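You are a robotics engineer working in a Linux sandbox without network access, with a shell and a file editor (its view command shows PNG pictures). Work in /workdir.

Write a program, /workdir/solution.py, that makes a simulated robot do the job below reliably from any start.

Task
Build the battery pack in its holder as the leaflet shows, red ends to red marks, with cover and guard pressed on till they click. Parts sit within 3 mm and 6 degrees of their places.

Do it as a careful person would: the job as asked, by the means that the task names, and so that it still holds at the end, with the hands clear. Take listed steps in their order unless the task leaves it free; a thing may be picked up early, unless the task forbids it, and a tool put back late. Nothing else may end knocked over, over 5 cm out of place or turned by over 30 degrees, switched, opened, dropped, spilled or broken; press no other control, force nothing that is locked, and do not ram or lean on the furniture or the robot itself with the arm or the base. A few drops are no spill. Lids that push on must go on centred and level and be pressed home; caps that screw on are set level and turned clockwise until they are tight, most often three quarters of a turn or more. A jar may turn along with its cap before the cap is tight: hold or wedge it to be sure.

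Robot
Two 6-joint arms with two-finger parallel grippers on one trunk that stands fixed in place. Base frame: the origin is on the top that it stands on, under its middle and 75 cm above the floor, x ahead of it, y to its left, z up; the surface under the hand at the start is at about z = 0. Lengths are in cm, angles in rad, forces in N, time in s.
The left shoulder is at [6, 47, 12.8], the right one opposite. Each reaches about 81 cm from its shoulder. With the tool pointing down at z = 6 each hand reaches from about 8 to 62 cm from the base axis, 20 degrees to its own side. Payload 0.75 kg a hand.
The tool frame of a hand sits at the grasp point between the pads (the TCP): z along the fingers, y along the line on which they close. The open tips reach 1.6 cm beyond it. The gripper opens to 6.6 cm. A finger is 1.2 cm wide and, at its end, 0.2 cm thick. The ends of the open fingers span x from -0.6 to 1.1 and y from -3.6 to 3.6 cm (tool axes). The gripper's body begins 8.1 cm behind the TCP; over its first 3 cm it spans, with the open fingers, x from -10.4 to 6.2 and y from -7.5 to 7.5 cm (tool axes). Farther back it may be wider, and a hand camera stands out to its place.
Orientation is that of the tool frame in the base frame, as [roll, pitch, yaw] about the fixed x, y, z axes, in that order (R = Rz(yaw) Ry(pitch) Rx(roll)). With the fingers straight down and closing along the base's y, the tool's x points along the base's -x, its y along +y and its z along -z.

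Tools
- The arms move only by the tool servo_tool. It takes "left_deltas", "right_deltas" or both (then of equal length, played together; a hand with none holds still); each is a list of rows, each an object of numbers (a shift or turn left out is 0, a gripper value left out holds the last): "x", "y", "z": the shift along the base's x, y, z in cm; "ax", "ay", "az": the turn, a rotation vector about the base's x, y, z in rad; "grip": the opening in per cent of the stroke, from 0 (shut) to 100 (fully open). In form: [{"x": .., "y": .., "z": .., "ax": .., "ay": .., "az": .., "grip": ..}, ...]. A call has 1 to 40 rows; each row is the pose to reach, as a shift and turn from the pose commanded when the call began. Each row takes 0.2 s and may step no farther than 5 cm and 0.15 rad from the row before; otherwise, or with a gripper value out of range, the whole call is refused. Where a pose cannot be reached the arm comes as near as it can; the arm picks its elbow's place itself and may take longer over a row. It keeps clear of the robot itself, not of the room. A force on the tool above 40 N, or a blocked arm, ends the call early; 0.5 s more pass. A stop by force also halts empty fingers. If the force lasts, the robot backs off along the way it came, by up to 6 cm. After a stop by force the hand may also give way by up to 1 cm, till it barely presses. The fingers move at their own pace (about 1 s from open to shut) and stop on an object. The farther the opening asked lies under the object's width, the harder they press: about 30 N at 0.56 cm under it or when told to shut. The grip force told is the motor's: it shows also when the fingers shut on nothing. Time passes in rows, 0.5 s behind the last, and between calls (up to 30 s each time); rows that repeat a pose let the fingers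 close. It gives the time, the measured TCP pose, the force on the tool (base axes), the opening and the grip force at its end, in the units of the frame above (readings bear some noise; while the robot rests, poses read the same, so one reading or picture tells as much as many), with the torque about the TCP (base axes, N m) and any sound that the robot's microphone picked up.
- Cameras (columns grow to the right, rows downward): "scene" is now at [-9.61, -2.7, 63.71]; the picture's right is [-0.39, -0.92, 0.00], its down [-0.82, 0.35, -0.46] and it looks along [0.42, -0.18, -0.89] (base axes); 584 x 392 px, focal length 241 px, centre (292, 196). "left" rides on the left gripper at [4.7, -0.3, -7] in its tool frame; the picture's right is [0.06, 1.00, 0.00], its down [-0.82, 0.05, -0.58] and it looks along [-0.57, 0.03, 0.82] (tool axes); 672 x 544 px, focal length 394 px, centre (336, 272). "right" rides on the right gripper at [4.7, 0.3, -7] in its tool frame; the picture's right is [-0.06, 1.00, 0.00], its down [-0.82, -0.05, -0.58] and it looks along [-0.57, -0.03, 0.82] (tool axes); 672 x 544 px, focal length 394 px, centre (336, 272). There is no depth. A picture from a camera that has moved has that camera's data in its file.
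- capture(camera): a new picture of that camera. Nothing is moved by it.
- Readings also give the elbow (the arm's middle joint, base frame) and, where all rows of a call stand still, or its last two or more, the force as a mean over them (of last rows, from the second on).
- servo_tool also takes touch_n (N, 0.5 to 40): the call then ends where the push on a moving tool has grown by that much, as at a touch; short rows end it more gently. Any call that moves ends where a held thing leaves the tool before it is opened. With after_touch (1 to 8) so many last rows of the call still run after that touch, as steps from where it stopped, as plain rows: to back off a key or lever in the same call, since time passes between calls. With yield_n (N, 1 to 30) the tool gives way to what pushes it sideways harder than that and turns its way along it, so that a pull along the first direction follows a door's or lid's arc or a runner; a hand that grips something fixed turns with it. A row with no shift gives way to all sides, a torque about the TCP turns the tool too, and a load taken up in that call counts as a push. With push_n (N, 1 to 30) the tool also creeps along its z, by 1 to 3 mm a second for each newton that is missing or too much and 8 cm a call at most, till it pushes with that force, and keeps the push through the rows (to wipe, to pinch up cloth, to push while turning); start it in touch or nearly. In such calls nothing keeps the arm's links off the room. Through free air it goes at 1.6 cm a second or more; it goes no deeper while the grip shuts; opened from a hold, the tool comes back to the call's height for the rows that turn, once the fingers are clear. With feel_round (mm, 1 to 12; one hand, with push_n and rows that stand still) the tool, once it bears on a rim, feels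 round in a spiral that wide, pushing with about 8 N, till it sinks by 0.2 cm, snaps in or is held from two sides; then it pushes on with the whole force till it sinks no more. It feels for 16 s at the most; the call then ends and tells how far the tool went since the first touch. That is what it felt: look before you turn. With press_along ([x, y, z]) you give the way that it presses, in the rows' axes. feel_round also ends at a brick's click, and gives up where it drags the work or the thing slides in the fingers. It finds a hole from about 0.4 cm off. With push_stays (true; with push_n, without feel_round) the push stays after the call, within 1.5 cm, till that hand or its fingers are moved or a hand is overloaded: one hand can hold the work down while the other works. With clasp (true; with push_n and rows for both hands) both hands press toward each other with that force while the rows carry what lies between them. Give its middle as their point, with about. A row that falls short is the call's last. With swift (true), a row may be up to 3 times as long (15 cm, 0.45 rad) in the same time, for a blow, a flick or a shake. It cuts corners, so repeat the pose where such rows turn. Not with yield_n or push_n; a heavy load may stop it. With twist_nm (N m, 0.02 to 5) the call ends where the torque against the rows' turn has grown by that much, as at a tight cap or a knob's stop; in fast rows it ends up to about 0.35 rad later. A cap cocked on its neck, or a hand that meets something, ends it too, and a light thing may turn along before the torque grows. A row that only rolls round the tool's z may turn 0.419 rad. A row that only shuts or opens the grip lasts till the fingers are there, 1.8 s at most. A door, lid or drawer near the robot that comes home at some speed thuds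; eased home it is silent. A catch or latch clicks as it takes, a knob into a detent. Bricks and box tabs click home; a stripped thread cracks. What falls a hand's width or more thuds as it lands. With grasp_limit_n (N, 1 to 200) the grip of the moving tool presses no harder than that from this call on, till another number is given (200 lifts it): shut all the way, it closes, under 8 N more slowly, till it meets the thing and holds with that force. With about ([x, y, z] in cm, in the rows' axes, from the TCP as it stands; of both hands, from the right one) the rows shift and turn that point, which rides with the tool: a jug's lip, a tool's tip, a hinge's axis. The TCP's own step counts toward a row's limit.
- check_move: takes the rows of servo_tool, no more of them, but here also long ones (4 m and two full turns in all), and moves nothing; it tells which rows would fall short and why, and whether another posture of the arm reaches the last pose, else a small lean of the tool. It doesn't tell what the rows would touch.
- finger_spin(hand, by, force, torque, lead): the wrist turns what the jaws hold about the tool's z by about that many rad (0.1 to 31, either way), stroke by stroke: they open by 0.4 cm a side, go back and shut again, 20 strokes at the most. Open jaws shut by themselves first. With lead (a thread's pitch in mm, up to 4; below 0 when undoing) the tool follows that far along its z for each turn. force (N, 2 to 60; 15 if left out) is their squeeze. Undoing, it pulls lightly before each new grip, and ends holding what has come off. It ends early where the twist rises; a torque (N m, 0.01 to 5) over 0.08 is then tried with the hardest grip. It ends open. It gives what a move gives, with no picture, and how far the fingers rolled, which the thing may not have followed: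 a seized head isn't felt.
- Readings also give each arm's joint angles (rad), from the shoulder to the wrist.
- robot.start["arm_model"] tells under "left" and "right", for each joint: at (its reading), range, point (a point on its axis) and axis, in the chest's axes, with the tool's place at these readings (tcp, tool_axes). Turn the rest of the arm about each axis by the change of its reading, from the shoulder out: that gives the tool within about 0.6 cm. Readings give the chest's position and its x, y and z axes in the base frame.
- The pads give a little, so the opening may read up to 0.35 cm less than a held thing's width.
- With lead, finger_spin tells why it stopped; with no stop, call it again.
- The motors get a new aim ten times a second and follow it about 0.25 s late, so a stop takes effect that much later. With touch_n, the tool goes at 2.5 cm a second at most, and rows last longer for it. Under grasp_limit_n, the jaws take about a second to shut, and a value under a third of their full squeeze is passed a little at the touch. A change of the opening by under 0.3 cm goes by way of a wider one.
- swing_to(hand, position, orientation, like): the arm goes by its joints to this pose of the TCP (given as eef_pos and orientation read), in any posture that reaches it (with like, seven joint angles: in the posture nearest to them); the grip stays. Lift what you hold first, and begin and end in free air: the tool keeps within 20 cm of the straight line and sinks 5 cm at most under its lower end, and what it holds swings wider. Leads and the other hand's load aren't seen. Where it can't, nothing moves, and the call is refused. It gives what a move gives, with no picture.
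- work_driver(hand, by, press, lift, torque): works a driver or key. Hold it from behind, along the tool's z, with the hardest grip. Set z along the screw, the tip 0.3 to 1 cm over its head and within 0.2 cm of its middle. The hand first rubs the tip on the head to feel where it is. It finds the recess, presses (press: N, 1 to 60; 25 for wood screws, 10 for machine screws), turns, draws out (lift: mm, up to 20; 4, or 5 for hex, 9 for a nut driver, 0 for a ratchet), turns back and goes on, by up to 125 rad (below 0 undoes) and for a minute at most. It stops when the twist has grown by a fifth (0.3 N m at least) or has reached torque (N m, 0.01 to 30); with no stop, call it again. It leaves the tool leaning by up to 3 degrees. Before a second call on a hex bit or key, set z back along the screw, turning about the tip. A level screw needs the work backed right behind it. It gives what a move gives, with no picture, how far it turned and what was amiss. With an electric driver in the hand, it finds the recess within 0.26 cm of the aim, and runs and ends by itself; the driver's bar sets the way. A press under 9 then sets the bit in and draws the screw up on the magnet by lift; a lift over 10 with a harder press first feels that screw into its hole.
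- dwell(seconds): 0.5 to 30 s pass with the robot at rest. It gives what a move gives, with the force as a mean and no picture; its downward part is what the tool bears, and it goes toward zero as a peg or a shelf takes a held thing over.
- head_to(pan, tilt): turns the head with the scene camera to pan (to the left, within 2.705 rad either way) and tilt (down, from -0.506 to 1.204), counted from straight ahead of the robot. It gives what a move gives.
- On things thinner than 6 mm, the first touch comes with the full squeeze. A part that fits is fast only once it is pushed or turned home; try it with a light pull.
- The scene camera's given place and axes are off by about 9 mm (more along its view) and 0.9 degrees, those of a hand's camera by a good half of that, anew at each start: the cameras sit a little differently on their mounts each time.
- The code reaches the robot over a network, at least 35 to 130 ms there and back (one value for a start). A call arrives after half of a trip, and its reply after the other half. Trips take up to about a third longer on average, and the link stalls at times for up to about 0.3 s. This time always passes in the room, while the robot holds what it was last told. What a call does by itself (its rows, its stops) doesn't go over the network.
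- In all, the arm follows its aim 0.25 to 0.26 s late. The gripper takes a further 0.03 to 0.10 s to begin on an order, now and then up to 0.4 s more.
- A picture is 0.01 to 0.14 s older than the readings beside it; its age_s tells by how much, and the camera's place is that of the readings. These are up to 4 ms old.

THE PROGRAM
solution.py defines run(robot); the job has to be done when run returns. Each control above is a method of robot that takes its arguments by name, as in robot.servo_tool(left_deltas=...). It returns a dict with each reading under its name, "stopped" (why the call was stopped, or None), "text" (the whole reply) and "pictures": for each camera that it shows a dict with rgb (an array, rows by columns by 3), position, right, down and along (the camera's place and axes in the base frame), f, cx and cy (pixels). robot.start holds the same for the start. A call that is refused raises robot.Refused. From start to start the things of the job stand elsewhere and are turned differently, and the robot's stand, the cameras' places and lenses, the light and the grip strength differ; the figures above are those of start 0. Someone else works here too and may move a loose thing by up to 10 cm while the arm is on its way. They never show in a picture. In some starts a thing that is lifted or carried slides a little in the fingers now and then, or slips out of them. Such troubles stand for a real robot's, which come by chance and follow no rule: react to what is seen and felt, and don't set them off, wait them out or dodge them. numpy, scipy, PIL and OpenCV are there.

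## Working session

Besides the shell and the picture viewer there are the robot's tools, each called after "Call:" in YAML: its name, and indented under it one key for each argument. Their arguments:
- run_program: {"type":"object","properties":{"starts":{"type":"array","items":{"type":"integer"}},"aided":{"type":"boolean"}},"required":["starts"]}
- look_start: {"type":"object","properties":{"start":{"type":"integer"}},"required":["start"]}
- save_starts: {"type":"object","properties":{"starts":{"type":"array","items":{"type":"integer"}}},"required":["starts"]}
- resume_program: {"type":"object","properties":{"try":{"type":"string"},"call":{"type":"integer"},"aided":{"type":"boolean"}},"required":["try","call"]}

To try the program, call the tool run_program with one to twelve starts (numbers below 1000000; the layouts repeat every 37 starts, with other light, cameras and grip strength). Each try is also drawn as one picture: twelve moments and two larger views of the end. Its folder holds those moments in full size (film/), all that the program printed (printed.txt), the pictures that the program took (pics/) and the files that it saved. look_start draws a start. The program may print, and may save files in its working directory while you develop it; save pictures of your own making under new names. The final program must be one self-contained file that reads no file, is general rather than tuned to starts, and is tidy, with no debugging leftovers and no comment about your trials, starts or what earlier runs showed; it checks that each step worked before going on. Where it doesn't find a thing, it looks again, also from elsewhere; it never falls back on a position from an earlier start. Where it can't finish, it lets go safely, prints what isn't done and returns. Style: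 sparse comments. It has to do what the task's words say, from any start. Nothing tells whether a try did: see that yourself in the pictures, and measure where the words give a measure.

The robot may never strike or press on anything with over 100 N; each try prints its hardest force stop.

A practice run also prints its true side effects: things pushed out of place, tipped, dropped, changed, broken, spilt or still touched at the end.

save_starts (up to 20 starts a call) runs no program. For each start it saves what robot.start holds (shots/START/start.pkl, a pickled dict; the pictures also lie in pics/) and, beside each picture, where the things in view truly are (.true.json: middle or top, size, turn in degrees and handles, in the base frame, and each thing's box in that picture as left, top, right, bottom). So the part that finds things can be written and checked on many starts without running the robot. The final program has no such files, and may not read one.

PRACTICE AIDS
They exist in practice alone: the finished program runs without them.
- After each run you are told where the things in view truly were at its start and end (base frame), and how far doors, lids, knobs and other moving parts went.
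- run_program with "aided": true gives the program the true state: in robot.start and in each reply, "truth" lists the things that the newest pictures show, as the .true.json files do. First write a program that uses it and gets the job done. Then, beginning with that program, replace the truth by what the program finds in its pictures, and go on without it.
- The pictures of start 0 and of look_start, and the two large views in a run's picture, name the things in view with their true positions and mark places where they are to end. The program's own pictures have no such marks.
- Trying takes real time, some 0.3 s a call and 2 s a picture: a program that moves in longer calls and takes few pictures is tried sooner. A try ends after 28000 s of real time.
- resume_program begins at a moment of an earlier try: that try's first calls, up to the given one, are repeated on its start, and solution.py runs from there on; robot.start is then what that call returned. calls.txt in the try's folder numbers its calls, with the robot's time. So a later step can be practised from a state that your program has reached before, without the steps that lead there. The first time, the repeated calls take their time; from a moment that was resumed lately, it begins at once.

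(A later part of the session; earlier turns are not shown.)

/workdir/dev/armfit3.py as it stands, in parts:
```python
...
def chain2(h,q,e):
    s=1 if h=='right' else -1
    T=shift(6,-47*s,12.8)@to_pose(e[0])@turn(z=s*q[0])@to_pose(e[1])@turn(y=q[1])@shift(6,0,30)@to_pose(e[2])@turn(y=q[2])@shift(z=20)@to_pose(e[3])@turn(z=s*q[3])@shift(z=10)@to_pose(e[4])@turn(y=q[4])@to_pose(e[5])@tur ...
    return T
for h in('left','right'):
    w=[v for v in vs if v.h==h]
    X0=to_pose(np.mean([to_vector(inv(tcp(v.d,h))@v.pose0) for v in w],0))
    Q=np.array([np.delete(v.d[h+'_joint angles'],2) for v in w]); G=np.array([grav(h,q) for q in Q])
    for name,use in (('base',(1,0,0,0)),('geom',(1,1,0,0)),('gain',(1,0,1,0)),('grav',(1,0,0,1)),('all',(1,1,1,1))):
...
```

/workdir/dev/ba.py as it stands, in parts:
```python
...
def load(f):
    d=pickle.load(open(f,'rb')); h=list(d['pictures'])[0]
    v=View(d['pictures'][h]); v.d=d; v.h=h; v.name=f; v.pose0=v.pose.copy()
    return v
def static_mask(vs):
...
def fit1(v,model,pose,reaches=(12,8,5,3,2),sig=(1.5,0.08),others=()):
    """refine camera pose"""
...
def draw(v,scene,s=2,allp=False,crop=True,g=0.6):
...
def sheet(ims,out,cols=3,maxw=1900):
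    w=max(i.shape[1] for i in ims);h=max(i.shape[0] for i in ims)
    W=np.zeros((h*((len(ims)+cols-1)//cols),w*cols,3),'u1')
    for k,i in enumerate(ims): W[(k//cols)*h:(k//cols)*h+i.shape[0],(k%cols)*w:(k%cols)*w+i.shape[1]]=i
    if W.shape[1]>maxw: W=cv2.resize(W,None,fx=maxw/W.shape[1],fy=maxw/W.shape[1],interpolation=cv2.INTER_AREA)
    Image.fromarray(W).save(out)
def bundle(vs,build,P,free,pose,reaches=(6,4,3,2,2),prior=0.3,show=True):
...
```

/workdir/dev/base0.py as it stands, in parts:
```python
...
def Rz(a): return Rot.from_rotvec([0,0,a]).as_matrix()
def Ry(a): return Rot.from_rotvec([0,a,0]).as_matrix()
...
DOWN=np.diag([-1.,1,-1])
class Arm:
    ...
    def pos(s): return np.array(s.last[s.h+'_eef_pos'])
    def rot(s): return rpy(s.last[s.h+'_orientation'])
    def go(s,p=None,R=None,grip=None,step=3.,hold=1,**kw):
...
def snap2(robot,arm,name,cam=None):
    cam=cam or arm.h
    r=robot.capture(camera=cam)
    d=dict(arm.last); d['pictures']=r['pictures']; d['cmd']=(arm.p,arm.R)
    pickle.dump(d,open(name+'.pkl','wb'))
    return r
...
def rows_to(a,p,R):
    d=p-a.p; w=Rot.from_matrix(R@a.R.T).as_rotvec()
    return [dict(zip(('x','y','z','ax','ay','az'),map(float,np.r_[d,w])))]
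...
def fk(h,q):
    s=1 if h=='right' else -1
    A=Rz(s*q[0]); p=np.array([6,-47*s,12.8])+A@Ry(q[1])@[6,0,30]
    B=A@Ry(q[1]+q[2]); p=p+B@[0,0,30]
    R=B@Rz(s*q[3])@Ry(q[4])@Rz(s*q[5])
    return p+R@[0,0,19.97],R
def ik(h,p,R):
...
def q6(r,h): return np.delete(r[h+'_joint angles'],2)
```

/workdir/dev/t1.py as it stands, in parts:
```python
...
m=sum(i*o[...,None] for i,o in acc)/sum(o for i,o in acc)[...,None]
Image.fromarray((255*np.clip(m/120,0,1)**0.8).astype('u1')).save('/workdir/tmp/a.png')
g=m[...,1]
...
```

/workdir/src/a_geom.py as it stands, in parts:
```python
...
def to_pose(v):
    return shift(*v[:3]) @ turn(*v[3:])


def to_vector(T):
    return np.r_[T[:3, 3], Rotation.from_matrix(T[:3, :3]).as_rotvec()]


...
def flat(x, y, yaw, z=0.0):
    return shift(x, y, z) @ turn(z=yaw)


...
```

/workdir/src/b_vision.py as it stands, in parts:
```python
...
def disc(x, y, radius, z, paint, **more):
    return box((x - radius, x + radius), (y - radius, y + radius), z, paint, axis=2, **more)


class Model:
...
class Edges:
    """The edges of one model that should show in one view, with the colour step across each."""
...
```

```bash
cd /workdir && cat > dev/ba_parts.py <<'EOF'
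__name__='x'
src=open('/workdir/dev/armfit3.py').read()
exec(src[:src.index("for h in('left','right'):\n    w")])
CAL={'left':([-0.24,-0.28,-0.15,1.66,-0.5,0.43],[-0.229,0.074,0.333],[-0.08,0.5,0.37],[-0.066,0.248,-0.089],[0.06,0.12,0],[4.754,-0.283,-6.933,-0.49,-0.462,1.461]),
'right':([-0.97,-0.58,-0.55,3.32,0.19,1.05],[-0.245,0.011,0.267],[0.13,0.24,0.22],[-0.199,-0.304,-0.045],[0.25,0.85,0],[4.724,0.293,-7.025,-0.469,-0.498,1.576])}
def pred(v):
    dq,ct,cr,bt,br,X=CAL[v.h]; e=np.zeros((6,6));e[0]=np.r_[bt,np.radians(br)]
    return chain2(v.h,np.delete(v.d[v.h+'_joint angles'],2)+np.radians(dq),e)@to_pose(X)@to_pose(np.r_[ct,np.radians(cr)])
G_=lambda p:type('P',(),p)
def cover(p):
    g=G_(p); return Model([box(g.hx,7.1,(0,g.h),GREY,g.bv),box(g.bx,g.by,(g.h-.3,g.bz),BLACK,g.bb),box(g.hx+.005,g.ly,(g.l0,g.l1),HOLE)])
def guard(p):
    g=G_(p); return Model([box(g.hx,1.95,(0,g.h),YELLOW,g.bv)],0.1)
def clamp(p):
    g=G_(p); return Model([box(g.hx,6.65,(0,g.h),WHITE,g.bv)]+[disc(0,s*g.hy,g.r,(g.h-.05,g.h+.002),HOLE) for s in(-1,1)])
def board(p):
    g=G_(p); return Model([box(g.hx,6.65,(0,g.h),GREEN),box(g.bx,g.by,(g.h-.1,g.bz),BLACK,g.bb),box(g.rx,(g.r0,g.r1),(g.h,g.rz),RED)]+[disc(0,s*g.hy,g.r,(g.h-.05,g.h+.002),TABLE) for s in(-1,1)]
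      +[box((p[f'x{k}']-p[f's{k}'],p[f'x{k}']+p[f's{k}']),(p[f'y{k}']-p[f's{k}'],p[f'y{k}']+p[f's{k}']),(g.h,g.cz),BLACK) for k in range(3)])
def cells(p):
    g=G_(p); S=[box(g.cx,11.5,(0,g.cz),WOOD)]
    for k in range(5):
        s=(-1,-1,1,-1,1)[4-k] ; o=lambda a,b:tuple(sorted((s*a,s*b))); y=(k-2)*4.6; Y=(y-g.r,y+g.r); Z=(g.z-g.r,g.z+g.r); d=p[f'd{k}']*s
        S+=[box(o(-g.l+d,g.m+d),Y,Z,TEAL,g.bv,axis=0),box(o(g.m+d,g.l+d),Y,Z,RED,g.bv,axis=0)]
    return Model(S)
jobs={'cover':(cover,dict(hx=3.9,h=4.0,bv=.1,bx=1.25,by=1.55,bz=5.6,bb=.1,ly=3.4,l0=.8,l1=3.2),flat(23.9,-29.2,np.radians(137)),'006_start1/cover'),
'guard':(guard,dict(hx=1.65,h=1.6,bv=.12),flat(26.3,-42.3,np.radians(117)),'006_start1/guard'),
'clamp':(clamp,dict(hx=1.2,h=.9,bv=.03,hy=6,r=.3),flat(34.2,35.4,np.radians(-26)),'006_start1/clamp'),
'board':(board,dict(hx=2.1,h=.16,bx=.7,by=1.,bz=2.,bb=.05,rx=1.6,r0=-5.3,r1=-4,rz=.3,hy=6,r=.3,cz=.26,x0=.8,y0=-2.5,s0=.4,x1=-1,y1=2.8,s1=.4,x2=.9,y2=4.5,s2=.48),flat(41.3,-3.5,np.radians(153)),'005_start1/case_right'),
'cells':(cells,dict(cx=3,cz=.8,r=.9,z=1.7,l=3.25,m=1.75,bv=.03,d0=0,d1=0,d2=0,d3=0,d4=0),flat(24.1,24.65,np.radians(8)),'006_start1/cells')}
ims=[]
for n in sys.argv[1:]:
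    b,P,pose,g=jobs[n]
    vs=[load(f) for f in sorted(glob.glob(f'/workdir/runs/{g}*.pkl'))]
    ref=[load(f) for f in sorted(glob.glob(f'/workdir/runs/006_start1/*_{vs[0].h}*.pkl'))]; static_mask(ref)
    for v in vs: v.pose=pred(v); v.blind=ref[0].blind
    M=b(P); vs=[v for v in vs if len(Edges(v,M,pose).points)>0.12*len(M.point)]
    for v in vs: fit1(v,M,pose,(10,6,4),(0.3,0.02))
    P=bundle(vs,b,P,list(P),pose,(8,6,4,3,2,2),show=False); M=b(P)
    print(n,np.array([fit1(v,M,pose,(2,))[0] for v in vs]).round(2))
    for v in vs[:14:2]: print('  ',to_vector(inv(pose)@pred(v)@inv(v.pose)@pose)*[1,1,1,57,57,57])
    ims+=[draw(v,[(M,pose)],1.7) for v in ({'cover':vs[3:10:6],'guard':vs[6:8],'board':vs[5:7]}.get(n) or vs[1:3])]
sheet(ims,'/workdir/tmp/a.png',4)
EOF
time python3 dev/ba_parts.py cover guard clamp board cells
```

```text
hx=3.931(0.008) h=3.734(0.027) bv=0.310(0.042) bx=1.288(0.008) by=1.577(0.014) bz=5.550(0.027) bb=0.133(0.039) ly=3.486(0.012) l0=0.660(0.036) l1=3.027(0.035)
cover [0.3  0.66 0.43 0.71 0.28 0.64 0.49 0.5  0.7  0.93 0.24 0.36 0.54 0.33]
   [-0.033  0.117  0.033  0.127  0.099  0.494]
   [-0.054  0.061  0.007  0.21  -0.078  0.273]
   [-0.021  0.09   0.018  0.319 -0.016  0.384]
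   [-0.062  0.018  0.143  0.2   -0.044  0.657]
   [ 0.041  0.003  0.01   0.108 -0.222  0.272]
   [-0.029 -0.013  0.106  0.007 -0.194  0.311]
   [-0.036 -0.06   0.25  -0.218 -0.081  0.356]
hx=1.645(0.007) h=1.531(0.026) bv=0.124(0.040)
guard [0.92 0.64 0.81 0.44 0.53 0.78 0.64 0.79 0.84]
   [-0.163 -0.127  0.086 -3.053  0.536  0.102]
   [-0.221 -0.024 -0.102 -1.055  2.27   0.126]
   [-0.122  0.167  0.407  4.698 -0.476  0.963]
   [ 0.149 -0.263 -0.262 -0.973 -1.136  0.451]
   [ 0.009 -0.039  0.004  1.17  -0.254  0.235]
hx=1.196(0.004) h=1.321(0.045) bv=0.000(0.028) hy=6.052(0.010) r=0.290(0.003)
clamp [1.   0.94 1.   0.92 1.   0.83 1.   0.93]
   [ 0.143  0.067 -0.483  0.001 -0.287  0.044]
   [ 0.239  0.069 -0.435  0.344 -0.147  0.017]
   [ 0.191  0.099 -0.457  0.135 -0.326  0.056]
   [ 0.176  0.084 -0.412 -0.114 -0.162  0.046]
hx=2.091(0.004) h=0.171(0.012) bx=0.786(0.008) by=1.086(0.015) bz=1.983(0.018) bb=0.097(0.040) rx=1.662(0.009) r0=-5.461(0.013) r1=-4.064(0.007) rz=0.409(0.015) hy=6.079(0.008) r=0.268(0.005) cz=0.290(0.013) x0=0.697(0.007) y0=-2.608(0.011) s0=0.395(0.006) x1=-0.910(0.006) y1=2.796(0.008) s1=0.395(0.005) x2=0.792(0.006) y2=4.498(0.007) s2=0.497(0.004)
board [0.97 0.97 0.96 0.95 1.   0.98 0.97 0.97 0.95 0.98 1.   0.94 0.96 0.96 0.97 0.94 0.94 0.93]
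   [-0.063 -0.089 -0.143 -0.11  -0.162  0.31 ]
   [-0.062 -0.125 -0.144 -0.193 -0.369  0.312]
   [ 0.1   -0.04  -0.067 -0.416 -0.585  0.246]
   [ 0.075 -0.07   0.032  0.258  0.204  0.204]
   [ 0.102  0.023 -0.082  0.305 -0.082  0.085]
   [ 0.031 -0.116  0.001 -0.009  0.114  0.051]
   [-0.073 -0.259 -0.131 -0.245 -0.265  0.401]
cx=2.990(0.004) cz=0.694(0.010) r=0.883(0.001) z=1.678(0.011) l=3.213(0.004) m=1.700(0.003) bv=0.004(0.006) d0=-0.004(0.007) d1=-0.005(0.006) d2=0.002(0.005) d3=-0.004(0.005) d4=-0.000(0.006)
cells [0.75 0.79 0.79 0.72 0.73 0.81 0.75 0.77 0.82 0.73]
   [ 0.096 -0.024  0.042 -0.343  0.067  0.221]
   [ 0.103 -0.079 -0.026 -0.239 -0.363  0.094]
   [ 0.122 -0.074 -0.015 -0.24   0.024  0.129]
   [ 0.124 -0.138  0.018 -0.078  0.033  0.138]
   [ 0.112 -0.024  0.017 -0.136  0.172  0.101]
real	0m11.917s
user	0m10.877s
sys	0m1.237s
```

View /workdir/tmp/a.png

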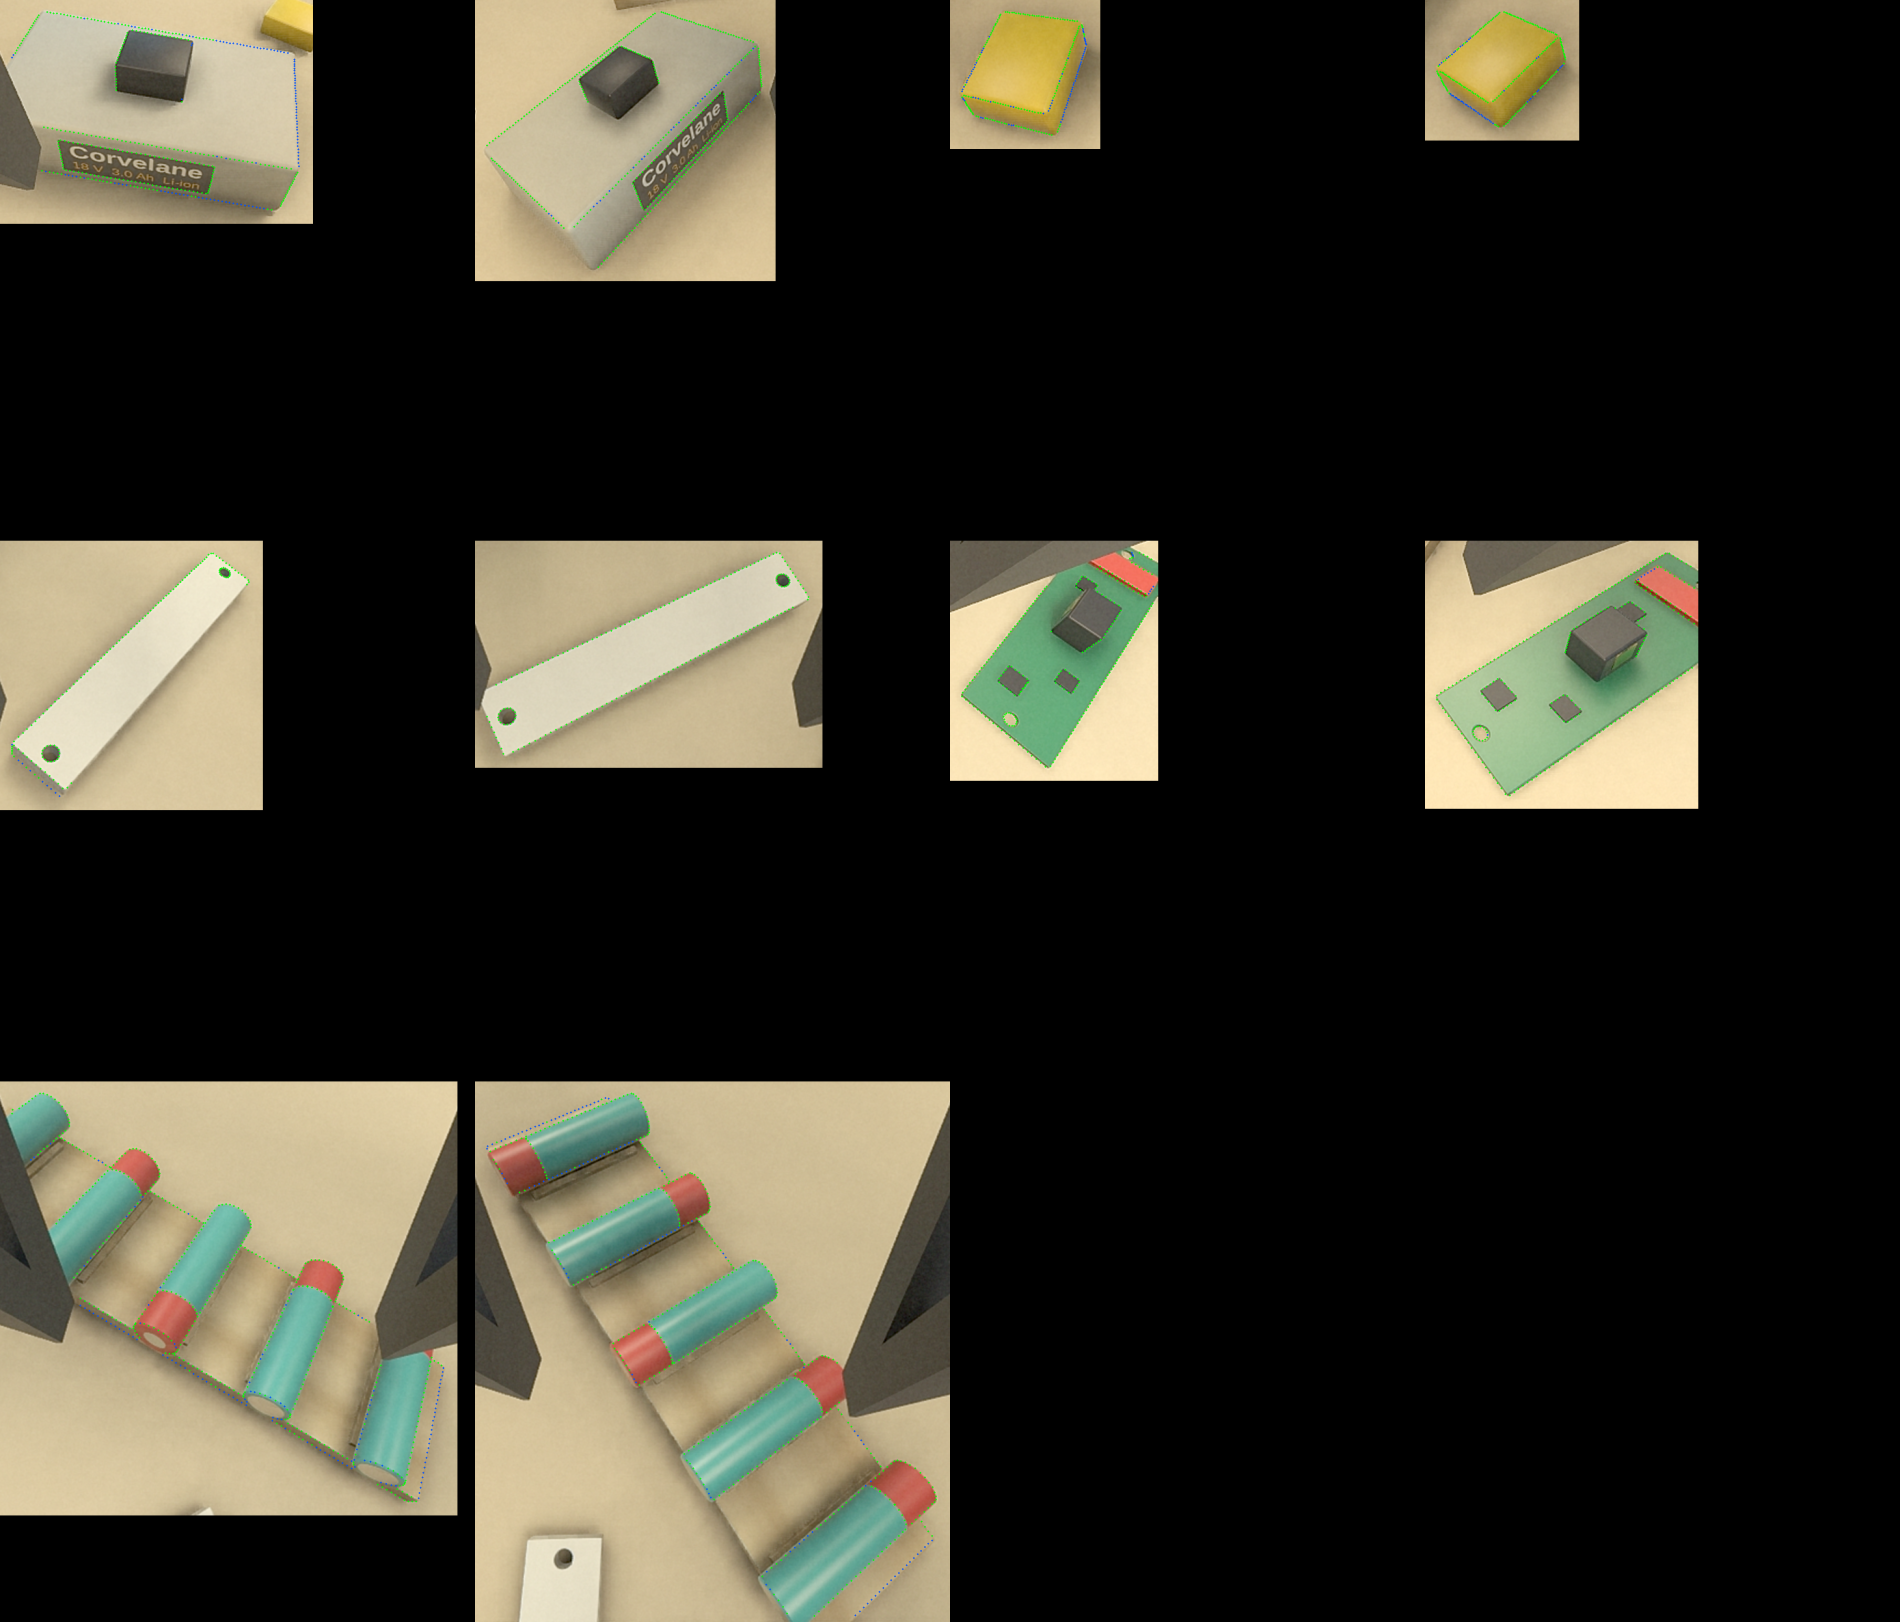

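```bash
cd /workdir && cat dev/base0.py > solution.py; cat >> solution.py <<'EOF'
import io,contextlib
def run(robot):
    L=Arm(robot,'left'); R=Arm(robot,'right')
    rng=np.random.default_rng(0)
    R.go([27,-12,12],DOWN); L.go([22,17,14],Rz(-1.57)@Ry(-0.6)@DOWN); snap2(robot,L,'g0')
    R.go([27,-12,12],Rz(1.57)@DOWN,grip=30); snap2(robot,L,'g1')
    R.go([27,-20,20],DOWN); L.go([25,15,14],DOWN)
    log=[]
    with contextlib.redirect_stdout(io.StringIO()):
      for A in (L,R):
        A.go([27,-4,10],Rz(0)@DOWN)
        q0=ik(A.h,A.p,A.R); amp=np.array([8,22,12,10,12,10])*1e-3
        x=np.zeros(6)
        for i in range(130):
            if i<100:
                x=np.clip(x+rng.choice([-1,1],6)*rng.uniform(0,0.5,6)*(rng.random(6)<.7)+0.15*np.sin(i/4+np.arange(6)),-1.5,1.5)
                r=A.go(*fk(A.h,q0+x*amp),hold=0 if i%2 else 1)
            else:
                x=rng.uniform(-.6,.6,6); p,Rm=fk(A.h,q0+x*amp); rows=[]
                for k in (1,-.85,.7,-.55,.4,-.25,.1,0):
                    rows+=rows_to(A,*fk(A.h,q0+x*amp+k*amp*1.3))*(1 if i<115 else 2)
                r=A.last=robot.servo_tool(**{A.h+'_deltas':rows});A.p,A.R=p,Rm
            r2=robot.dwell(seconds=1) if i%10==0 else r
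            log.append((A.h,i,q0+x*amp,q6(r,A.h),q6(r2,A.h),A.pos(),A.rot(),r['time']))
        A.go([25,25 if A is L else -25,20],DOWN)
    pickle.dump(log,open('steps.pk','wb'))
EOF
```

```text
(no output)
```

Call:
run_program:
  starts: [2]

```text
start 2: the program ran to its end; ended at 434 s after 297 calls; force stops 0; side effects: none; picture: runs/007_start2/film.png
truly, at the start (base frame, cm): battery cell middle [17.0, 26.4, 1.7], turned -93.0 degrees; battery cell middle [16.8, 21.8, 1.7], turned -93.0 degrees; battery cell middle [16.6, 17.2, 1.7], turned -93.0 degrees; battery cell middle [16.3, 12.7, 1.7], turned -93.0 degrees; battery cell middle [16.1, 8.1, 1.7], turned -93.0 degrees; cell clamp middle [28.7, 29.9, 0.5], turned -158.0 degrees; circuit board middle [12.7, -7.4, 1.0], turned 65.0 degrees; pack cover middle [39.9, -25.0, 2.8], turned 77.0 degrees; terminal guard middle [17.3, -19.5, 0.8], turned 129.0 degrees; lower pack case middle [27.0, -4.0, 3.3], turned -90.0 degrees; battery pack leaflet middle [59.6, 18.8, 13.3], turned -82.0 degrees; cell cradle middle [16.6, 17.3, 0.6], turned -93.0 degrees; stereo camera leaflet middle [59.1, -28.0, 13.3], turned 90.0 degrees
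truly, at the end (base frame, cm): battery cell middle [17.0, 26.4, 1.7], turned -93.0 degrees; battery cell middle [16.8, 21.8, 1.7], turned -93.0 degrees; battery cell middle [16.6, 17.2, 1.7], turned -93.0 degrees; battery cell middle [16.3, 12.7, 1.7], turned -93.0 degrees; battery cell middle [16.1, 8.1, 1.7], turned -93.0 degrees; cell clamp middle [28.7, 29.9, 0.5], turned -158.0 degrees; circuit board middle [12.7, -7.4, 1.0], turned 65.0 degrees; pack cover middle [39.9, -25.0, 2.8], turned 77.0 degrees; terminal guard middle [17.3, -19.5, 0.8], turned 129.0 degrees; cell cradle middle [16.6, 17.3, 0.6], turned -93.0 degrees; lower pack case middle [27.0, -4.0, 3.3], turned -90.0 degrees; battery pack leaflet middle [59.6, 18.8, 13.3], turned -82.0 degrees; stereo camera leaflet middle [59.1, -28.0, 13.3], turned 90.0 degrees
right go [ 27. -12.  12.] err [-0.25 -0.18 -0.54] [-0.9  0.7  0. ] F [3.5, 7.2, 0.4] w 6.6 None []
left go [22. 17. 14.] err [ 0.03  0.11 -0.05] [ 0.3  1.5 -0.1] F [4.3, -5.0, 0.0] w 6.6 None []
right go [ 27. -12.  12.] err [-0.27 -0.38 -0.06] [-0.8  2.1  0.1] F [-2.3, -2.7, -1.4] w 1.96 None []
right go [ 27. -20.  20.] err [-0.07  0.05 -0.18] [-0.4  0.8  0.4] F [1.8, 4.0, -0.8] w 1.96 None []
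left go [25. 15. 14.] err [-0.25  0.22  0.17] [ 0.1 -0.5 -0.3] F [-3.5, 5.4, -2.6] w 6.6 None []
```

```bash
cd /workdir && python3 - <<'EOF'
import pickle,numpy as np
from PIL import Image
np.set_printoptions(linewidth=250,suppress=True)
d='/workdir/runs/007_start2/'
W=Image.new('RGB',(1344,544))
for k in (0,1):
    im=pickle.load(open(d+f'g{k}.pkl','rb'))['pictures']['left']['rgb'][::-1,::-1]
    W.paste(Image.fromarray((255*(im/255.)**.6).astype('u1')),(672*k,0))
W.save('tmp/a.png')
log=pickle.load(open(d+'steps.pk','rb'))
for h in('left','right'):
    l=[x for x in log if x[0]==h]
    C=np.array([x[2] for x in l])*1e3;Q=np.array([x[3] for x in l])*1e3;Q2=np.array([x[4] for x in l])*1e3
    print(h,'creep',np.abs(Q2-Q).max(0),'dt',np.diff([x[7] for x in l])[[1,2,3,101,102,120]])
    E=(C-Q)[1:100];dQ=np.diff(Q,axis=0)[:99]
    for j in range(6):
        up=dQ[:,j]>1.1;dn=dQ[:,j]<-1.1;st=~up&~dn
        print(j,'up %d %.1f±%.1f'%(up.sum(),E[up,j].mean(),E[up,j].std()),'down %d %.1f±%.1f'%(dn.sum(),E[dn,j].mean(),E[dn,j].std()),'still %d [%.1f %.1f]'%(st.sum(),E[st,j].min(),E[st,j].max()),'step',np.abs(dQ[~st,j]).mean().round(1),
          'dither1 %.1f±%.1f'%((C-Q)[100:115,j].mean(),(C-Q)[100:115,j].std()),'dither2 %.1f±%.1f'%((C-Q)[115:,j].mean(),(C-Q)[115:,j].std()))
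    if h=='left':
      for j in (0,1,2,4):
        print((C[:45,j]-C[0,j]).round().astype(int));print((Q[:45,j]-C[0,j]).round().astype(int));print()
EOF
```

```text
left creep [2. 2. 4. 0. 2. 0.] dt [1.  0.8 1.1 2.2 2.3 5.4]
0 up 13 -1.6±1.4 down 13 -3.7±1.4 still 73 [-8.8 2.0] step 3.0 dither1 -2.7±1.4 dither2 -3.4±2.2
1 up 12 10.1±2.9 down 12 -22.1±7.5 still 75 [-31.0 18.1] step 3.5 dither1 -9.4±9.4 dither2 -7.4±5.1
2 up 27 -23.8±4.6 down 25 -23.3±5.5 still 47 [-32.3 -10.3] step 5.3 dither1 -22.3±3.8 dither2 -23.6±5.9
3 up 23 9.0±1.9 down 22 6.8±2.0 still 54 [2.2 12.9] step 3.5 dither1 7.6±2.0 dither2 7.6±1.6
4 up 29 10.6±3.7 down 28 13.7±4.1 still 42 [3.8 21.8] step 5.4 dither1 9.7±3.1 dither2 10.2±3.7
5 up 12 -2.8±2.5 down 15 -4.8±1.6 still 72 [-12.0 3.3] step 3.7 dither1 -3.6±1.5 dither2 -4.4±3.0
[ 0  1  5  5  9  6  7  8 12  9  7  7 10  6  6  8  7  3  2 -2  0  0 -1 -3 -2 -2  1  2  2  4  5  4  7 10  8  6  6  9  8  7  9  9  8  6  3]
[ 2  3  5  5  9  9  9  9 10 10 10 10 12 12 10 10 10 10 10  3  3  3  3  2  0  0  3  3  3  3  7  7  7 10 12 12 12 12 10 10 10 10 10 10 10]

[  0  -2   8  20  20  22  30  30  28  27  23  21  27  30  27  27  15   4  10  10  15   5   8  -2   1   4  16  20  29  30  30  30  25  16  18  23  29  20  15  15   4  -7 -13 -15 -17]
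[-12 -10   4   7   9  14  14  14  16  20  20  20  20  20  20  20  20  20  20  20  20  20  18  18  18  18  18  18  18  18  18  20  20  20  20  20  20  20  20  20  20  18  18  16  11]

[  0   1   4   0   1   0   5   4   2  -3  -9  -9 -10 -11 -10  -7 -11 -16 -15 -12  -6  -8  -6  -5  -3  -1   0   1   5  10  11  10  11   9   2  -6  -9 -14 -17 -19 -23 -20 -15 -18 -15]
[20 20 15 16 16 16 28 30 28 20 11 11 11 11 11 13 13  4 11 13 13 13 15 13 16 23 25 23 32 41 35 34 34 32 32 27 23 11  2  2 -5 -5 -5 -6  1]

[  0  -6  -2   1   0  -5  -6  -7  -6  -1  -1   0   6  12  17  15  17  23  22  21  17  11   8   4   3   2   0  -7 -12  -8 -12 -12 -11 -11  -7 -12 -12 -11 -12 -11  -5  -3  -4  -7  -8]
[-12 -12  -4  -9  -9  -9 -23 -23 -19 -14 -12 -14  -9   0   2   0   3  14   5   7   7   2   2  -5  -9 -12 -11 -11 -30 -30 -23 -23 -23 -23 -23 -26 -26 -23 -23 -23 -14 -12  -9 -11 -19]

right creep [2. 2. 2. 2. 2. 0.] dt [1.1 0.8 1.  2.2 2.2 5.4]
0 up 15 -0.2±1.6 down 14 -2.8±1.7 still 70 [-6.0 3.1] step 2.9 dither1 -1.1±2.0 dither2 -1.6±1.6
1 up 12 23.5±3.0 down 9 -11.2±5.8 still 78 [-13.0 26.2] step 4.0 dither1 4.3±5.6 dither2 5.6±2.5
2 up 18 -16.8±3.7 down 16 -20.1±3.7 still 65 [-27.2 -10.1] step 4.8 dither1 -19.0±2.9 dither2 -18.9±3.5
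3 up 19 1.2±1.9 down 20 1.3±1.6 still 60 [-5.8 7.1] step 3.0 dither1 1.0±1.2 dither2 1.5±2.0
4 up 31 6.8±4.1 down 31 7.1±3.7 still 37 [-0.1 10.9] step 4.2 dither1 7.2±3.7 dither2 6.3±2.6
5 up 20 0.3±3.2 down 17 -1.6±2.9 still 62 [-7.6 5.7] step 3.5 dither1 -1.3±2.5 dither2 -0.6±2.0
```

View /workdir/tmp/a.png

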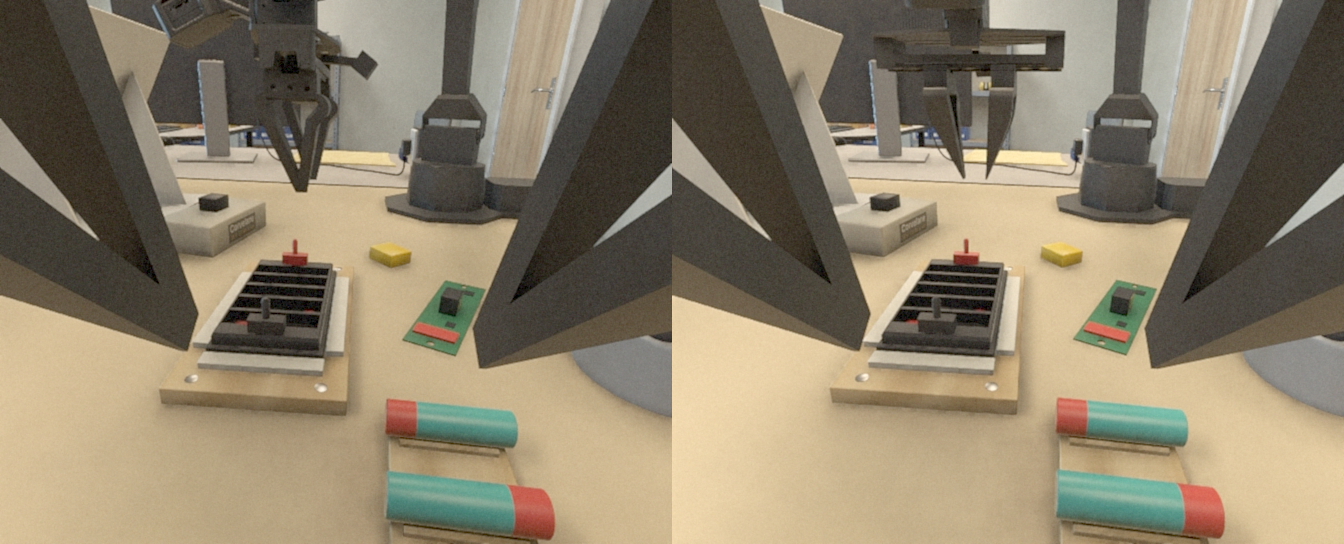

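```bash
cd /workdir && python3 - <<'EOF'
import sys; sys.path.insert(0,'dev')
from base0 import *
np.set_printoptions(linewidth=250,suppress=True,precision=2)
log=pickle.load(open('/workdir/runs/007_start2/steps.pk','rb'))
for h in('left','right'):
    l=[x for x in log if x[0]==h][:100]
    C=np.array([x[2] for x in l]);Q=np.array([x[3] for x in l])
    E=(Q-C)*1e3; print(np.corrcoef(E.T))
    X=np.array([np.r_[(x[5]-fk(h,x[2])[0])*10,Rot.from_matrix(x[6]@fk(h,x[2])[1].T).as_rotvec()*1e3] for x in l])
    a=C[0,0]*(1 if h=='right' else -1); A=Rz(-a); X=np.c_[X[:,:3]@A.T,X[:,3:]@A.T]
    print('cart',X.mean(0),X.std(0))
    dC=np.diff(C,axis=0)*1e3
    for j in (2,4):
        Z=np.c_[np.ones(99),dC,E[1:,1]]
        k=np.linalg.lstsq(Z,E[1:,j],rcond=None)[0]; print(j,k,(E[1:,j]-Z@k).std())
    if h=='left':
        for i in range(1,32): print(i,dC[i-1].round(0),(np.diff(Q,axis=0)[i-1]*1e3).round(0),E[i].round(0),X[i].round(1))
EOF
```

```text
[[ 1.   -0.04 -0.03 -0.37  0.03  0.16]
 [-0.04  1.   -0.38 -0.37  0.23  0.09]
 [-0.03 -0.38  1.    0.32 -0.72 -0.18]
 [-0.37 -0.37  0.32  1.   -0.32 -0.06]
 [ 0.03  0.23 -0.72 -0.32  1.    0.09]
 [ 0.16  0.09 -0.18 -0.06  0.09  1.  ]]
cart [-2.6  -0.02 -8.69  8.77 14.12  1.44] [ 0.75  1.02  7.04  2.78 12.9   3.38]
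2 [22.74  0.06  0.18 -0.39  0.03  0.13  0.32 -0.11] 4.418110150428932
4 [-12.2   -0.08  -0.19  -0.08  -0.02  -0.48  -0.12   0.03] 3.6993297914063947
1 [ 1. -2.  1. -0. -6.  2.] [1. 2. 0. 0. 0. 0.] [ 1. -8. 19. -9. -6.  1.] [-2.5  1.5 -0.9 10.5  3.3  1.6]
2 [ 3.  9.  3. -3.  4. -6.] [ 2. 14. -5. -1.  8. -2.] [-0. -3. 11. -7. -2.  5.] [-2.   1.8 -1.4  9.5  5.3  6.6]
3 [ 0. 12. -4. -1.  3. -0.] [ 0.  3.  1. -2. -5. -2.] [ -1. -13.  16.  -8. -10.   3.] [-0.8  1.8  2.7  8.8 -8.8  4.6]
4 [ 3. -0.  0. -2. -2. -2.] [4. 2. 0. 0. 0. 0.] [  0. -10.  15.  -6.  -9.   6.] [-1.4  1.3  1.   6.4 -2.6  6.2]
5 [-3.  3. -0. -1. -5. -0.] [0. 5. 0. 0. 0. 0.] [ 3. -8. 16. -5. -4.  6.] [-2.3 -0.5  0.2  5.3  2.9  3.7]
6 [ 1.  8.  5. -1. -1. -4.] [  0.   0.  12.  -2. -14.  -3.] [  2. -16.  22.  -5. -17.   7.] [-1.4  0.4  1.7  5.6 -7.5  4.1]
7 [ 1.  0. -1. -2. -1.  1.] [0. 0. 2. 0. 0. 0.] [  0. -16.  25.  -4. -16.   6.] [-1.9  0.6  0.8  4.  -5.6  4.6]
8 [ 3. -2. -3. -1.  1.  2.] [ 1.  2. -2.  0.  4.  0.] [ -2. -12.  26.  -2. -13.   5.] [-3.1  1.1 -1.3  3.2  2.9  4.4]
9 [-3. -0. -5. -1.  5.  1.] [ 0.  4. -8. -5.  5.  0.] [  1.  -7.  23.  -6. -13.   3.] [-2.3  0.2 -2.   7.2  3.   0.3]
10 [-2. -4. -6. -2.  0.  1.] [ 0.  0. -9. -4.  2.  0.] [  3.  -3.  20.  -8. -11.   2.] [-1.8 -0.6 -3.5  7.2  4.4 -3. ]
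11 [ 0. -2.  0.  0.  1.  1.] [ 0.  0.  0.  0. -2.  0.] [  2.  -1.  20.  -8. -14.   0.] [-1.8 -0.1 -4.8  7.2  5.2 -4. ]
12 [ 3.  5. -1.  0.  7.  1.] [ 2.  0.  0. -1.  5.  0.] [  1.  -6.  21.  -9. -15.  -1.] [-1.6  0.9 -2.1  9.  -1.4 -2.7]
13 [-4.  3. -2.  0.  6.  1.] [0. 0. 0. 3. 9. 1.] [  6. -10.  22.  -6. -12.  -1.] [-2.2 -1.4 -0.7  6.6 -1.3 -6.2]
14 [-0. -3.  1.  0.  5.  1.] [-2.  0.  0.  0.  2.  0.] [  4.  -7.  21.  -6. -14.  -3.] [-1.4 -1.3 -2.2  7.4 -1.8 -6.9]
15 [ 2.  0.  3.  1. -1.  1.] [ 0.  0.  2.  0. -2.  2.] [  2.  -7.  20.  -7. -15.  -2.] [-1.2  0.1 -2.   6.9 -1.5 -3.9]
16 [ -1. -12.  -4.   1.   2.   1.] [ 0.  0.  0. -2.  3.  7.] [  3.   5.  24. -10. -14.   4.] [-2.9  0.3 -9.7 11.  15.   1.3]
17 [ -4. -12.  -5.   3.   6.  -1.] [ 0.  0. -9.  2. 11.  0.] [  7.  17.  20. -11.  -9.   5.] [ -2.9  -1.8 -14.6  12.4  26.6  -0.8]
18 [-1.  7.  0.  1. -1. -0.] [ 0.  0.  7.  0. -9.  0.] [  8.  10.  26. -12. -17.   5.] [ -2.8  -2.  -13.4  13.   18.8  -2. ]
19 [-3. -1.  3.  1. -2. -0.] [-7.  0.  2.  7.  2.  0.] [  4.  11.  25.  -6. -14.   6.] [ -3.1  -1.4 -12.5   8.8  20.4   1.1]
20 [ 2.  5.  6.  1. -4. -6.] [ 0.  0.  0. -2.  0. -5.] [  3.   5.  19. -10.  -9.   7.] [-2.4  0.2 -7.7 11.5 12.5  3.4]
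21 [ -0. -10.  -2.   4.  -5.  -2.] [ 0.  0.  0.  2. -5.  0.] [  3.  15.  21. -12.  -9.   8.] [ -3.3   0.1 -13.8  12.9  25.8   4.7]
22 [-1.  3.  2.  1. -3. -0.] [ 0. -2.  2.  0.  0.  0.] [  4.  10.  21. -13.  -6.   8.] [ -3.5  -0.1 -11.8  12.8  24.6   4.1]
23 [-2. -9.  2.  1. -4.  2.] [-1.  0. -2.  7. -7. -2.] [ 5. 20. 17. -7. -9.  4.] [ -2.7  -1.1 -15.9   7.4  29.2  -0.1]
24 [ 1.  3.  2.  4. -1. -6.] [-2.  0.  3.  2. -4. -7.] [  2.  17.  19.  -8. -12.   4.] [ -2.7   0.7 -14.7  10.3  23.7   3.8]
25 [-0.  3.  1. -1. -1. -2.] [ 0.  0.  7.  0. -3.  0.] [  2.  14.  24.  -8. -14.   6.] [ -3.3   0.4 -14.9   8.9  24.4   5.7]
26 [ 4. 12.  1.  4. -1.  1.] [3. 0. 2. 2. 1. 0.] [  1.   2.  25.  -9. -11.   5.] [-3.2  1.1 -7.8  9.  13.4  4.6]
27 [ 1.  3.  1. -0. -8.  2.] [ 0.  0. -2.  0.  0.  0.] [ 1. -1. 22. -9. -4.  3.] [-4.3  1.3 -5.4  8.4 16.6  3.3]
28 [ 0. 10.  4. -4. -5. -1.] [  0.   0.   9.   0. -19.  -2.] [  1. -11.  27.  -5. -18.   2.] [-2.3  0.7 -2.   4.8 -0.8  2.5]
29 [ 2.  1.  4. -2.  4. -2.] [0. 0. 9. 0. 0. 2.] [ -1. -12.  31.  -3. -22.   6.] [-2.3  0.9 -2.6  4.5 -1.3  5.2]
30 [ 1.  0.  1.  3. -4.  0.] [ 4.  0. -6. -2.  7. -3.] [  2. -12.  24.  -8. -11.   3.] [-2.7  0.5 -0.7  8.3  2.1  1.1]
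31 [-1.  0. -1. -2. -0.  0.] [ 0.  2. -1.  0.  0.  0.] [  2. -10.  24.  -6. -11.   3.] [-2.6 -0.4 -0.7  5.7  1.  -0.6]
[[ 1.    0.58 -0.03 -0.33 -0.14  0.18]
 [ 0.58  1.   -0.12 -0.33  0.05  0.32]
 [-0.03 -0.12  1.    0.25 -0.47 -0.12]
 [-0.33 -0.33  0.25  1.   -0.1  -0.23]
 [-0.14  0.05 -0.47 -0.1   1.   -0.15]
 [ 0.18  0.32 -0.12 -0.23 -0.15  1.  ]]
cart [-3.7   0.41 -1.14 -1.92  2.98  0.63] [ 0.99  0.92  6.15  2.01 13.11  3.38]
2 [17.54  0.01 -0.14 -0.59 -0.1   0.03 -0.07 -0.06] 3.3791924184483064
4 [-6.34 -0.02  0.   -0.13  0.14 -0.46  0.19  0.03] 3.231031306816926
```

```bash
cd /workdir && cat dev/base0.py > solution.py; cat >> solution.py <<'EOF'
def run(robot):
    L=Arm(robot,'left'); R=Arm(robot,'right')
    az=1.2; u=np.array([np.cos(az),np.sin(az),0]); S=np.array([6,-47,0.])
    R.go(S+u*28+[0,0,14],Rz(az)@DOWN)
    out=[]
    for r in (12,14,16,18):
        for lean in (0,.25,.5):
            s=''
            for spin in np.radians([-170,-150,-120,-90,-60,-30,0,30,60,90,120,150,170]):
                Rm=Rz(az)@Ry(lean)@Rz(spin)@DOWN
                rows=rows_to(R,R.p,Rz(az+spin/2)@DOWN)+rows_to(R,R.p,Rm)+rows_to(R,S+u*r+[0,0,9],Rm)+rows_to(R,S+u*r+[0,0,2],Rm)
                t=robot.check_move(right_deltas=rows)['text']
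                s+='.' if 'every' in t else 'X' if 'row 3' in t else 'x'
                if 'every' not in t and len(out)<3: out.append(t)
            print(r,lean,s)
    for p in ([12,-1,2],[13,-7,2],[10,-8,2],[3,-21,2],[6,-19,2],[0,-12,2]):
        s=''
        for spin in np.radians([-170,-150,-120,-90,-60,-30,0,30,60,90,120,150,170]):
            a=np.arctan2(p[1]+47,p[0]-6);Rm=Rz(a+spin)@DOWN
            rows=rows_to(R,R.p,Rz(az+spin/2)@DOWN)+rows_to(R,np.add(p,[10,-5,7]),Rm)+rows_to(R,np.add(p,[0,0,7]),Rm)+rows_to(R,np.array(p),Rm)
            t=robot.check_move(right_deltas=rows)['text']
            s+='.' if 'every' in t else 'X' if 'row 3' in t else 'x'
        print(p,s)
    print(out)
    def raw(rows,**k):
        r=robot.servo_tool(right_deltas=rows,**k)
        print(rows[-1],k,'->',r['time'],r['right_eef_pos'],r['right_orientation'],r['right_wrist_force'],r['stopped'],[x for x in r if x not in robot.start])
        return r
    R.go([28,-20,8],DOWN,grip=30)
    for tn in (3,8):
        R.go([28,-20,5],DOWN)
        r=raw([{'z':-i*.5} for i in range(1,13)],touch_n=tn)
        print(r['text'][:300])
        raw([{'z':0}]*2); raw([{'z':-.3}]*2); raw([{'z':-.3}]*2); raw([{'z':-.3}]*2)
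        raw([{'z':2},{'z':4},{'z':4}]); raw([{'z':-2}]*2); raw([{'z':2}]*2)
        R.p=np.array(raw([{'z':0}])['right_eef_pos'])
    raw([{'z':-i*.25} for i in range(1,24)],touch_n=3)
    raw([{'z':0}]*10,push_n=10);raw([{'z':0}]*10,push_n=25)
    raw([{'z':0}]*2)
    raw([{'z':2},{'z':4},{'z':4}])
EOF
```

```text
(no output)
```

Call:
run_program:
  starts: [0]

```text
start 0: the program ran to its end; ended at 59 s after 261 calls; force stops 0; side effects: none; picture: runs/008_start0/film.png
truly, at the start (base frame, cm): battery cell middle [12.9, 28.5, 1.7], turned -92.0 degrees; battery cell middle [12.8, 23.9, 1.7], turned -92.0 degrees; battery cell middle [12.6, 19.3, 1.7], turned -92.0 degrees; battery cell middle [12.5, 14.7, 1.7], turned -92.0 degrees; battery cell middle [12.3, 10.1, 1.7], turned -92.0 degrees; cell clamp middle [38.3, -3.3, 0.5], turned 85.0 degrees; circuit board middle [15.8, -13.8, 1.0], turned 89.0 degrees; pack cover middle [24.9, -48.0, 2.8], turned -69.0 degrees; terminal guard middle [14.8, -32.7, 0.8], turned 96.0 degrees; lower pack case middle [27.0, -4.0, 3.3], turned -90.0 degrees; cell cradle middle [12.7, 19.4, 0.6], turned -92.0 degrees; stereo camera leaflet middle [59.1, -28.0, 13.3], turned 90.0 degrees; battery pack leaflet middle [59.3, 19.0, 13.3], turned -80.0 degrees
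truly, at the end (base frame, cm): battery cell middle [12.9, 28.5, 1.7], turned -92.0 degrees; battery cell middle [12.8, 23.9, 1.7], turned -92.0 degrees; battery cell middle [12.6, 19.3, 1.7], turned -92.0 degrees; battery cell middle [12.5, 14.7, 1.7], turned -92.0 degrees; battery cell middle [12.3, 10.1, 1.7], turned -92.0 degrees; cell clamp middle [38.3, -3.3, 0.5], turned 85.0 degrees; circuit board middle [15.8, -13.8, 1.0], turned 89.0 degrees; pack cover middle [24.9, -48.0, 2.8], turned -69.0 degrees; terminal guard middle [14.8, -32.7, 0.8], turned 96.0 degrees; lower pack case middle [27.0, -4.0, 3.3], turned -90.0 degrees; stereo camera leaflet middle [59.1, -28.0, 13.3], turned 90.0 degrees; cell cradle middle [12.7, 19.4, 0.6], turned -92.0 degrees; battery pack leaflet middle [59.3, 19.0, 13.3], turned -80.0 degrees
133, -0.007, 3.14]
left_wrist_force: [-0.8, -0.6, 0.6]
left_ft_torque: [0.02, 0.02, 0.02]
left_gripper_width: 6.61
left_grasp_force: 0.0
left_joint angles: [0.864, 0.047, 0.0, 1.319, 0.0, 1.785, 0.86]
left_elbow: [10.8, 41.41, 42.48
{'z': 0} {} -> 43.1 [28.13, -19.82, 1.74] [3.129, 0.016, -3.136] [-1.9, -1.2, -0.2] None ['left_mean force', 'right_mean force', "right joints allow a turn about the tool's z of"]
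{'z': -0.3} {} -> 44.1 [28.18, -19.73, 1.73] [3.128, 0.017, -3.137] [-0.4, 0.0, 2.8] None ["right joints allow a turn about the tool's z of"]
{'z': -0.3} {} -> 45.0 [28.18, -19.71, 1.71] [3.126, 0.017, -3.135] [-3.0, -1.8, 12.8] None ["right joints allow a turn about the tool's z of"]
{'z': -0.3} {} -> 46.0 [28.18, -19.69, 1.7] [3.124, 0.017, -3.135] [-4.8, -3.7, 20.9] None ["right joints allow a turn about the tool's z of"]
{'z': 4} {} -> 47.2 [27.96, -20.04, 3.92] [-3.133, -0.002, -3.135] [-0.8, 0.1, -4.5] None ["right joints allow a turn about the tool's z of"]
{'z': -2} {} -> 48.2 [28.36, -19.54, 3.33] [3.121, 0.021, -3.134] [0.5, 2.0, 3.3] None ["right joints allow a turn about the tool's z of"]
{'z': 2} {} -> 49.2 [27.94, -20.08, 3.92] [-3.134, -0.002, -3.135] [-1.6, -1.2, -4.6] None ["right joints allow a turn about the tool's z of"]
{'z': 0} {} -> 50.0 [27.98, -20.04, 3.97] [-3.134, -0.002, -3.135] [-1.0, -0.2, -3.2] None ['left_mean force', 'right_mean force', "right joints allow a turn about the tool's z of"]
{'z': -5.75} {'touch_n': 3} -> 51.7 [28.26, -19.72, 3.91] [3.129, 0.014, -3.135] [-0.1, -0.2, -1.4] stopped in row 6 (right hand): the force on the tool changed by as much as was asked; the commanded pose now lies on the row's line, as far along as the tool got ["right joints allow a turn about the tool's z of", 'stopped in row 6 (right hand)']
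{'z': 0} {'push_n': 10} -> 54.3 [28.36, -19.52, 1.71] [3.119, 0.023, -3.135] [-3.5, -3.9, 22.0] None ['left_mean force', 'right_mean force', "right joints allow a turn about the tool's z of"]
{'z': 0} {'push_n': 25} -> 56.9 [28.35, -19.53, 1.7] [3.116, 0.024, -3.134] [-3.6, -5.2, 27.1] None ['left_mean force', 'right_mean force', "right joints allow a turn about the tool's z of"]
{'z': 0} {} -> 57.9 [28.35, -19.53, 1.7] [3.116, 0.024, -3.134] [-4.7, -5.3, 25.8] None ['left_mean force', 'right_mean force', "right joints allow a turn about the tool's z of"]
{'z': 4} {} -> 59.1 [27.93, -20.11, 3.59] [-3.135, -0.002, -3.134] [-0.3, -0.9, -4.5] None ["right joints allow a turn about the tool's z of"]
```

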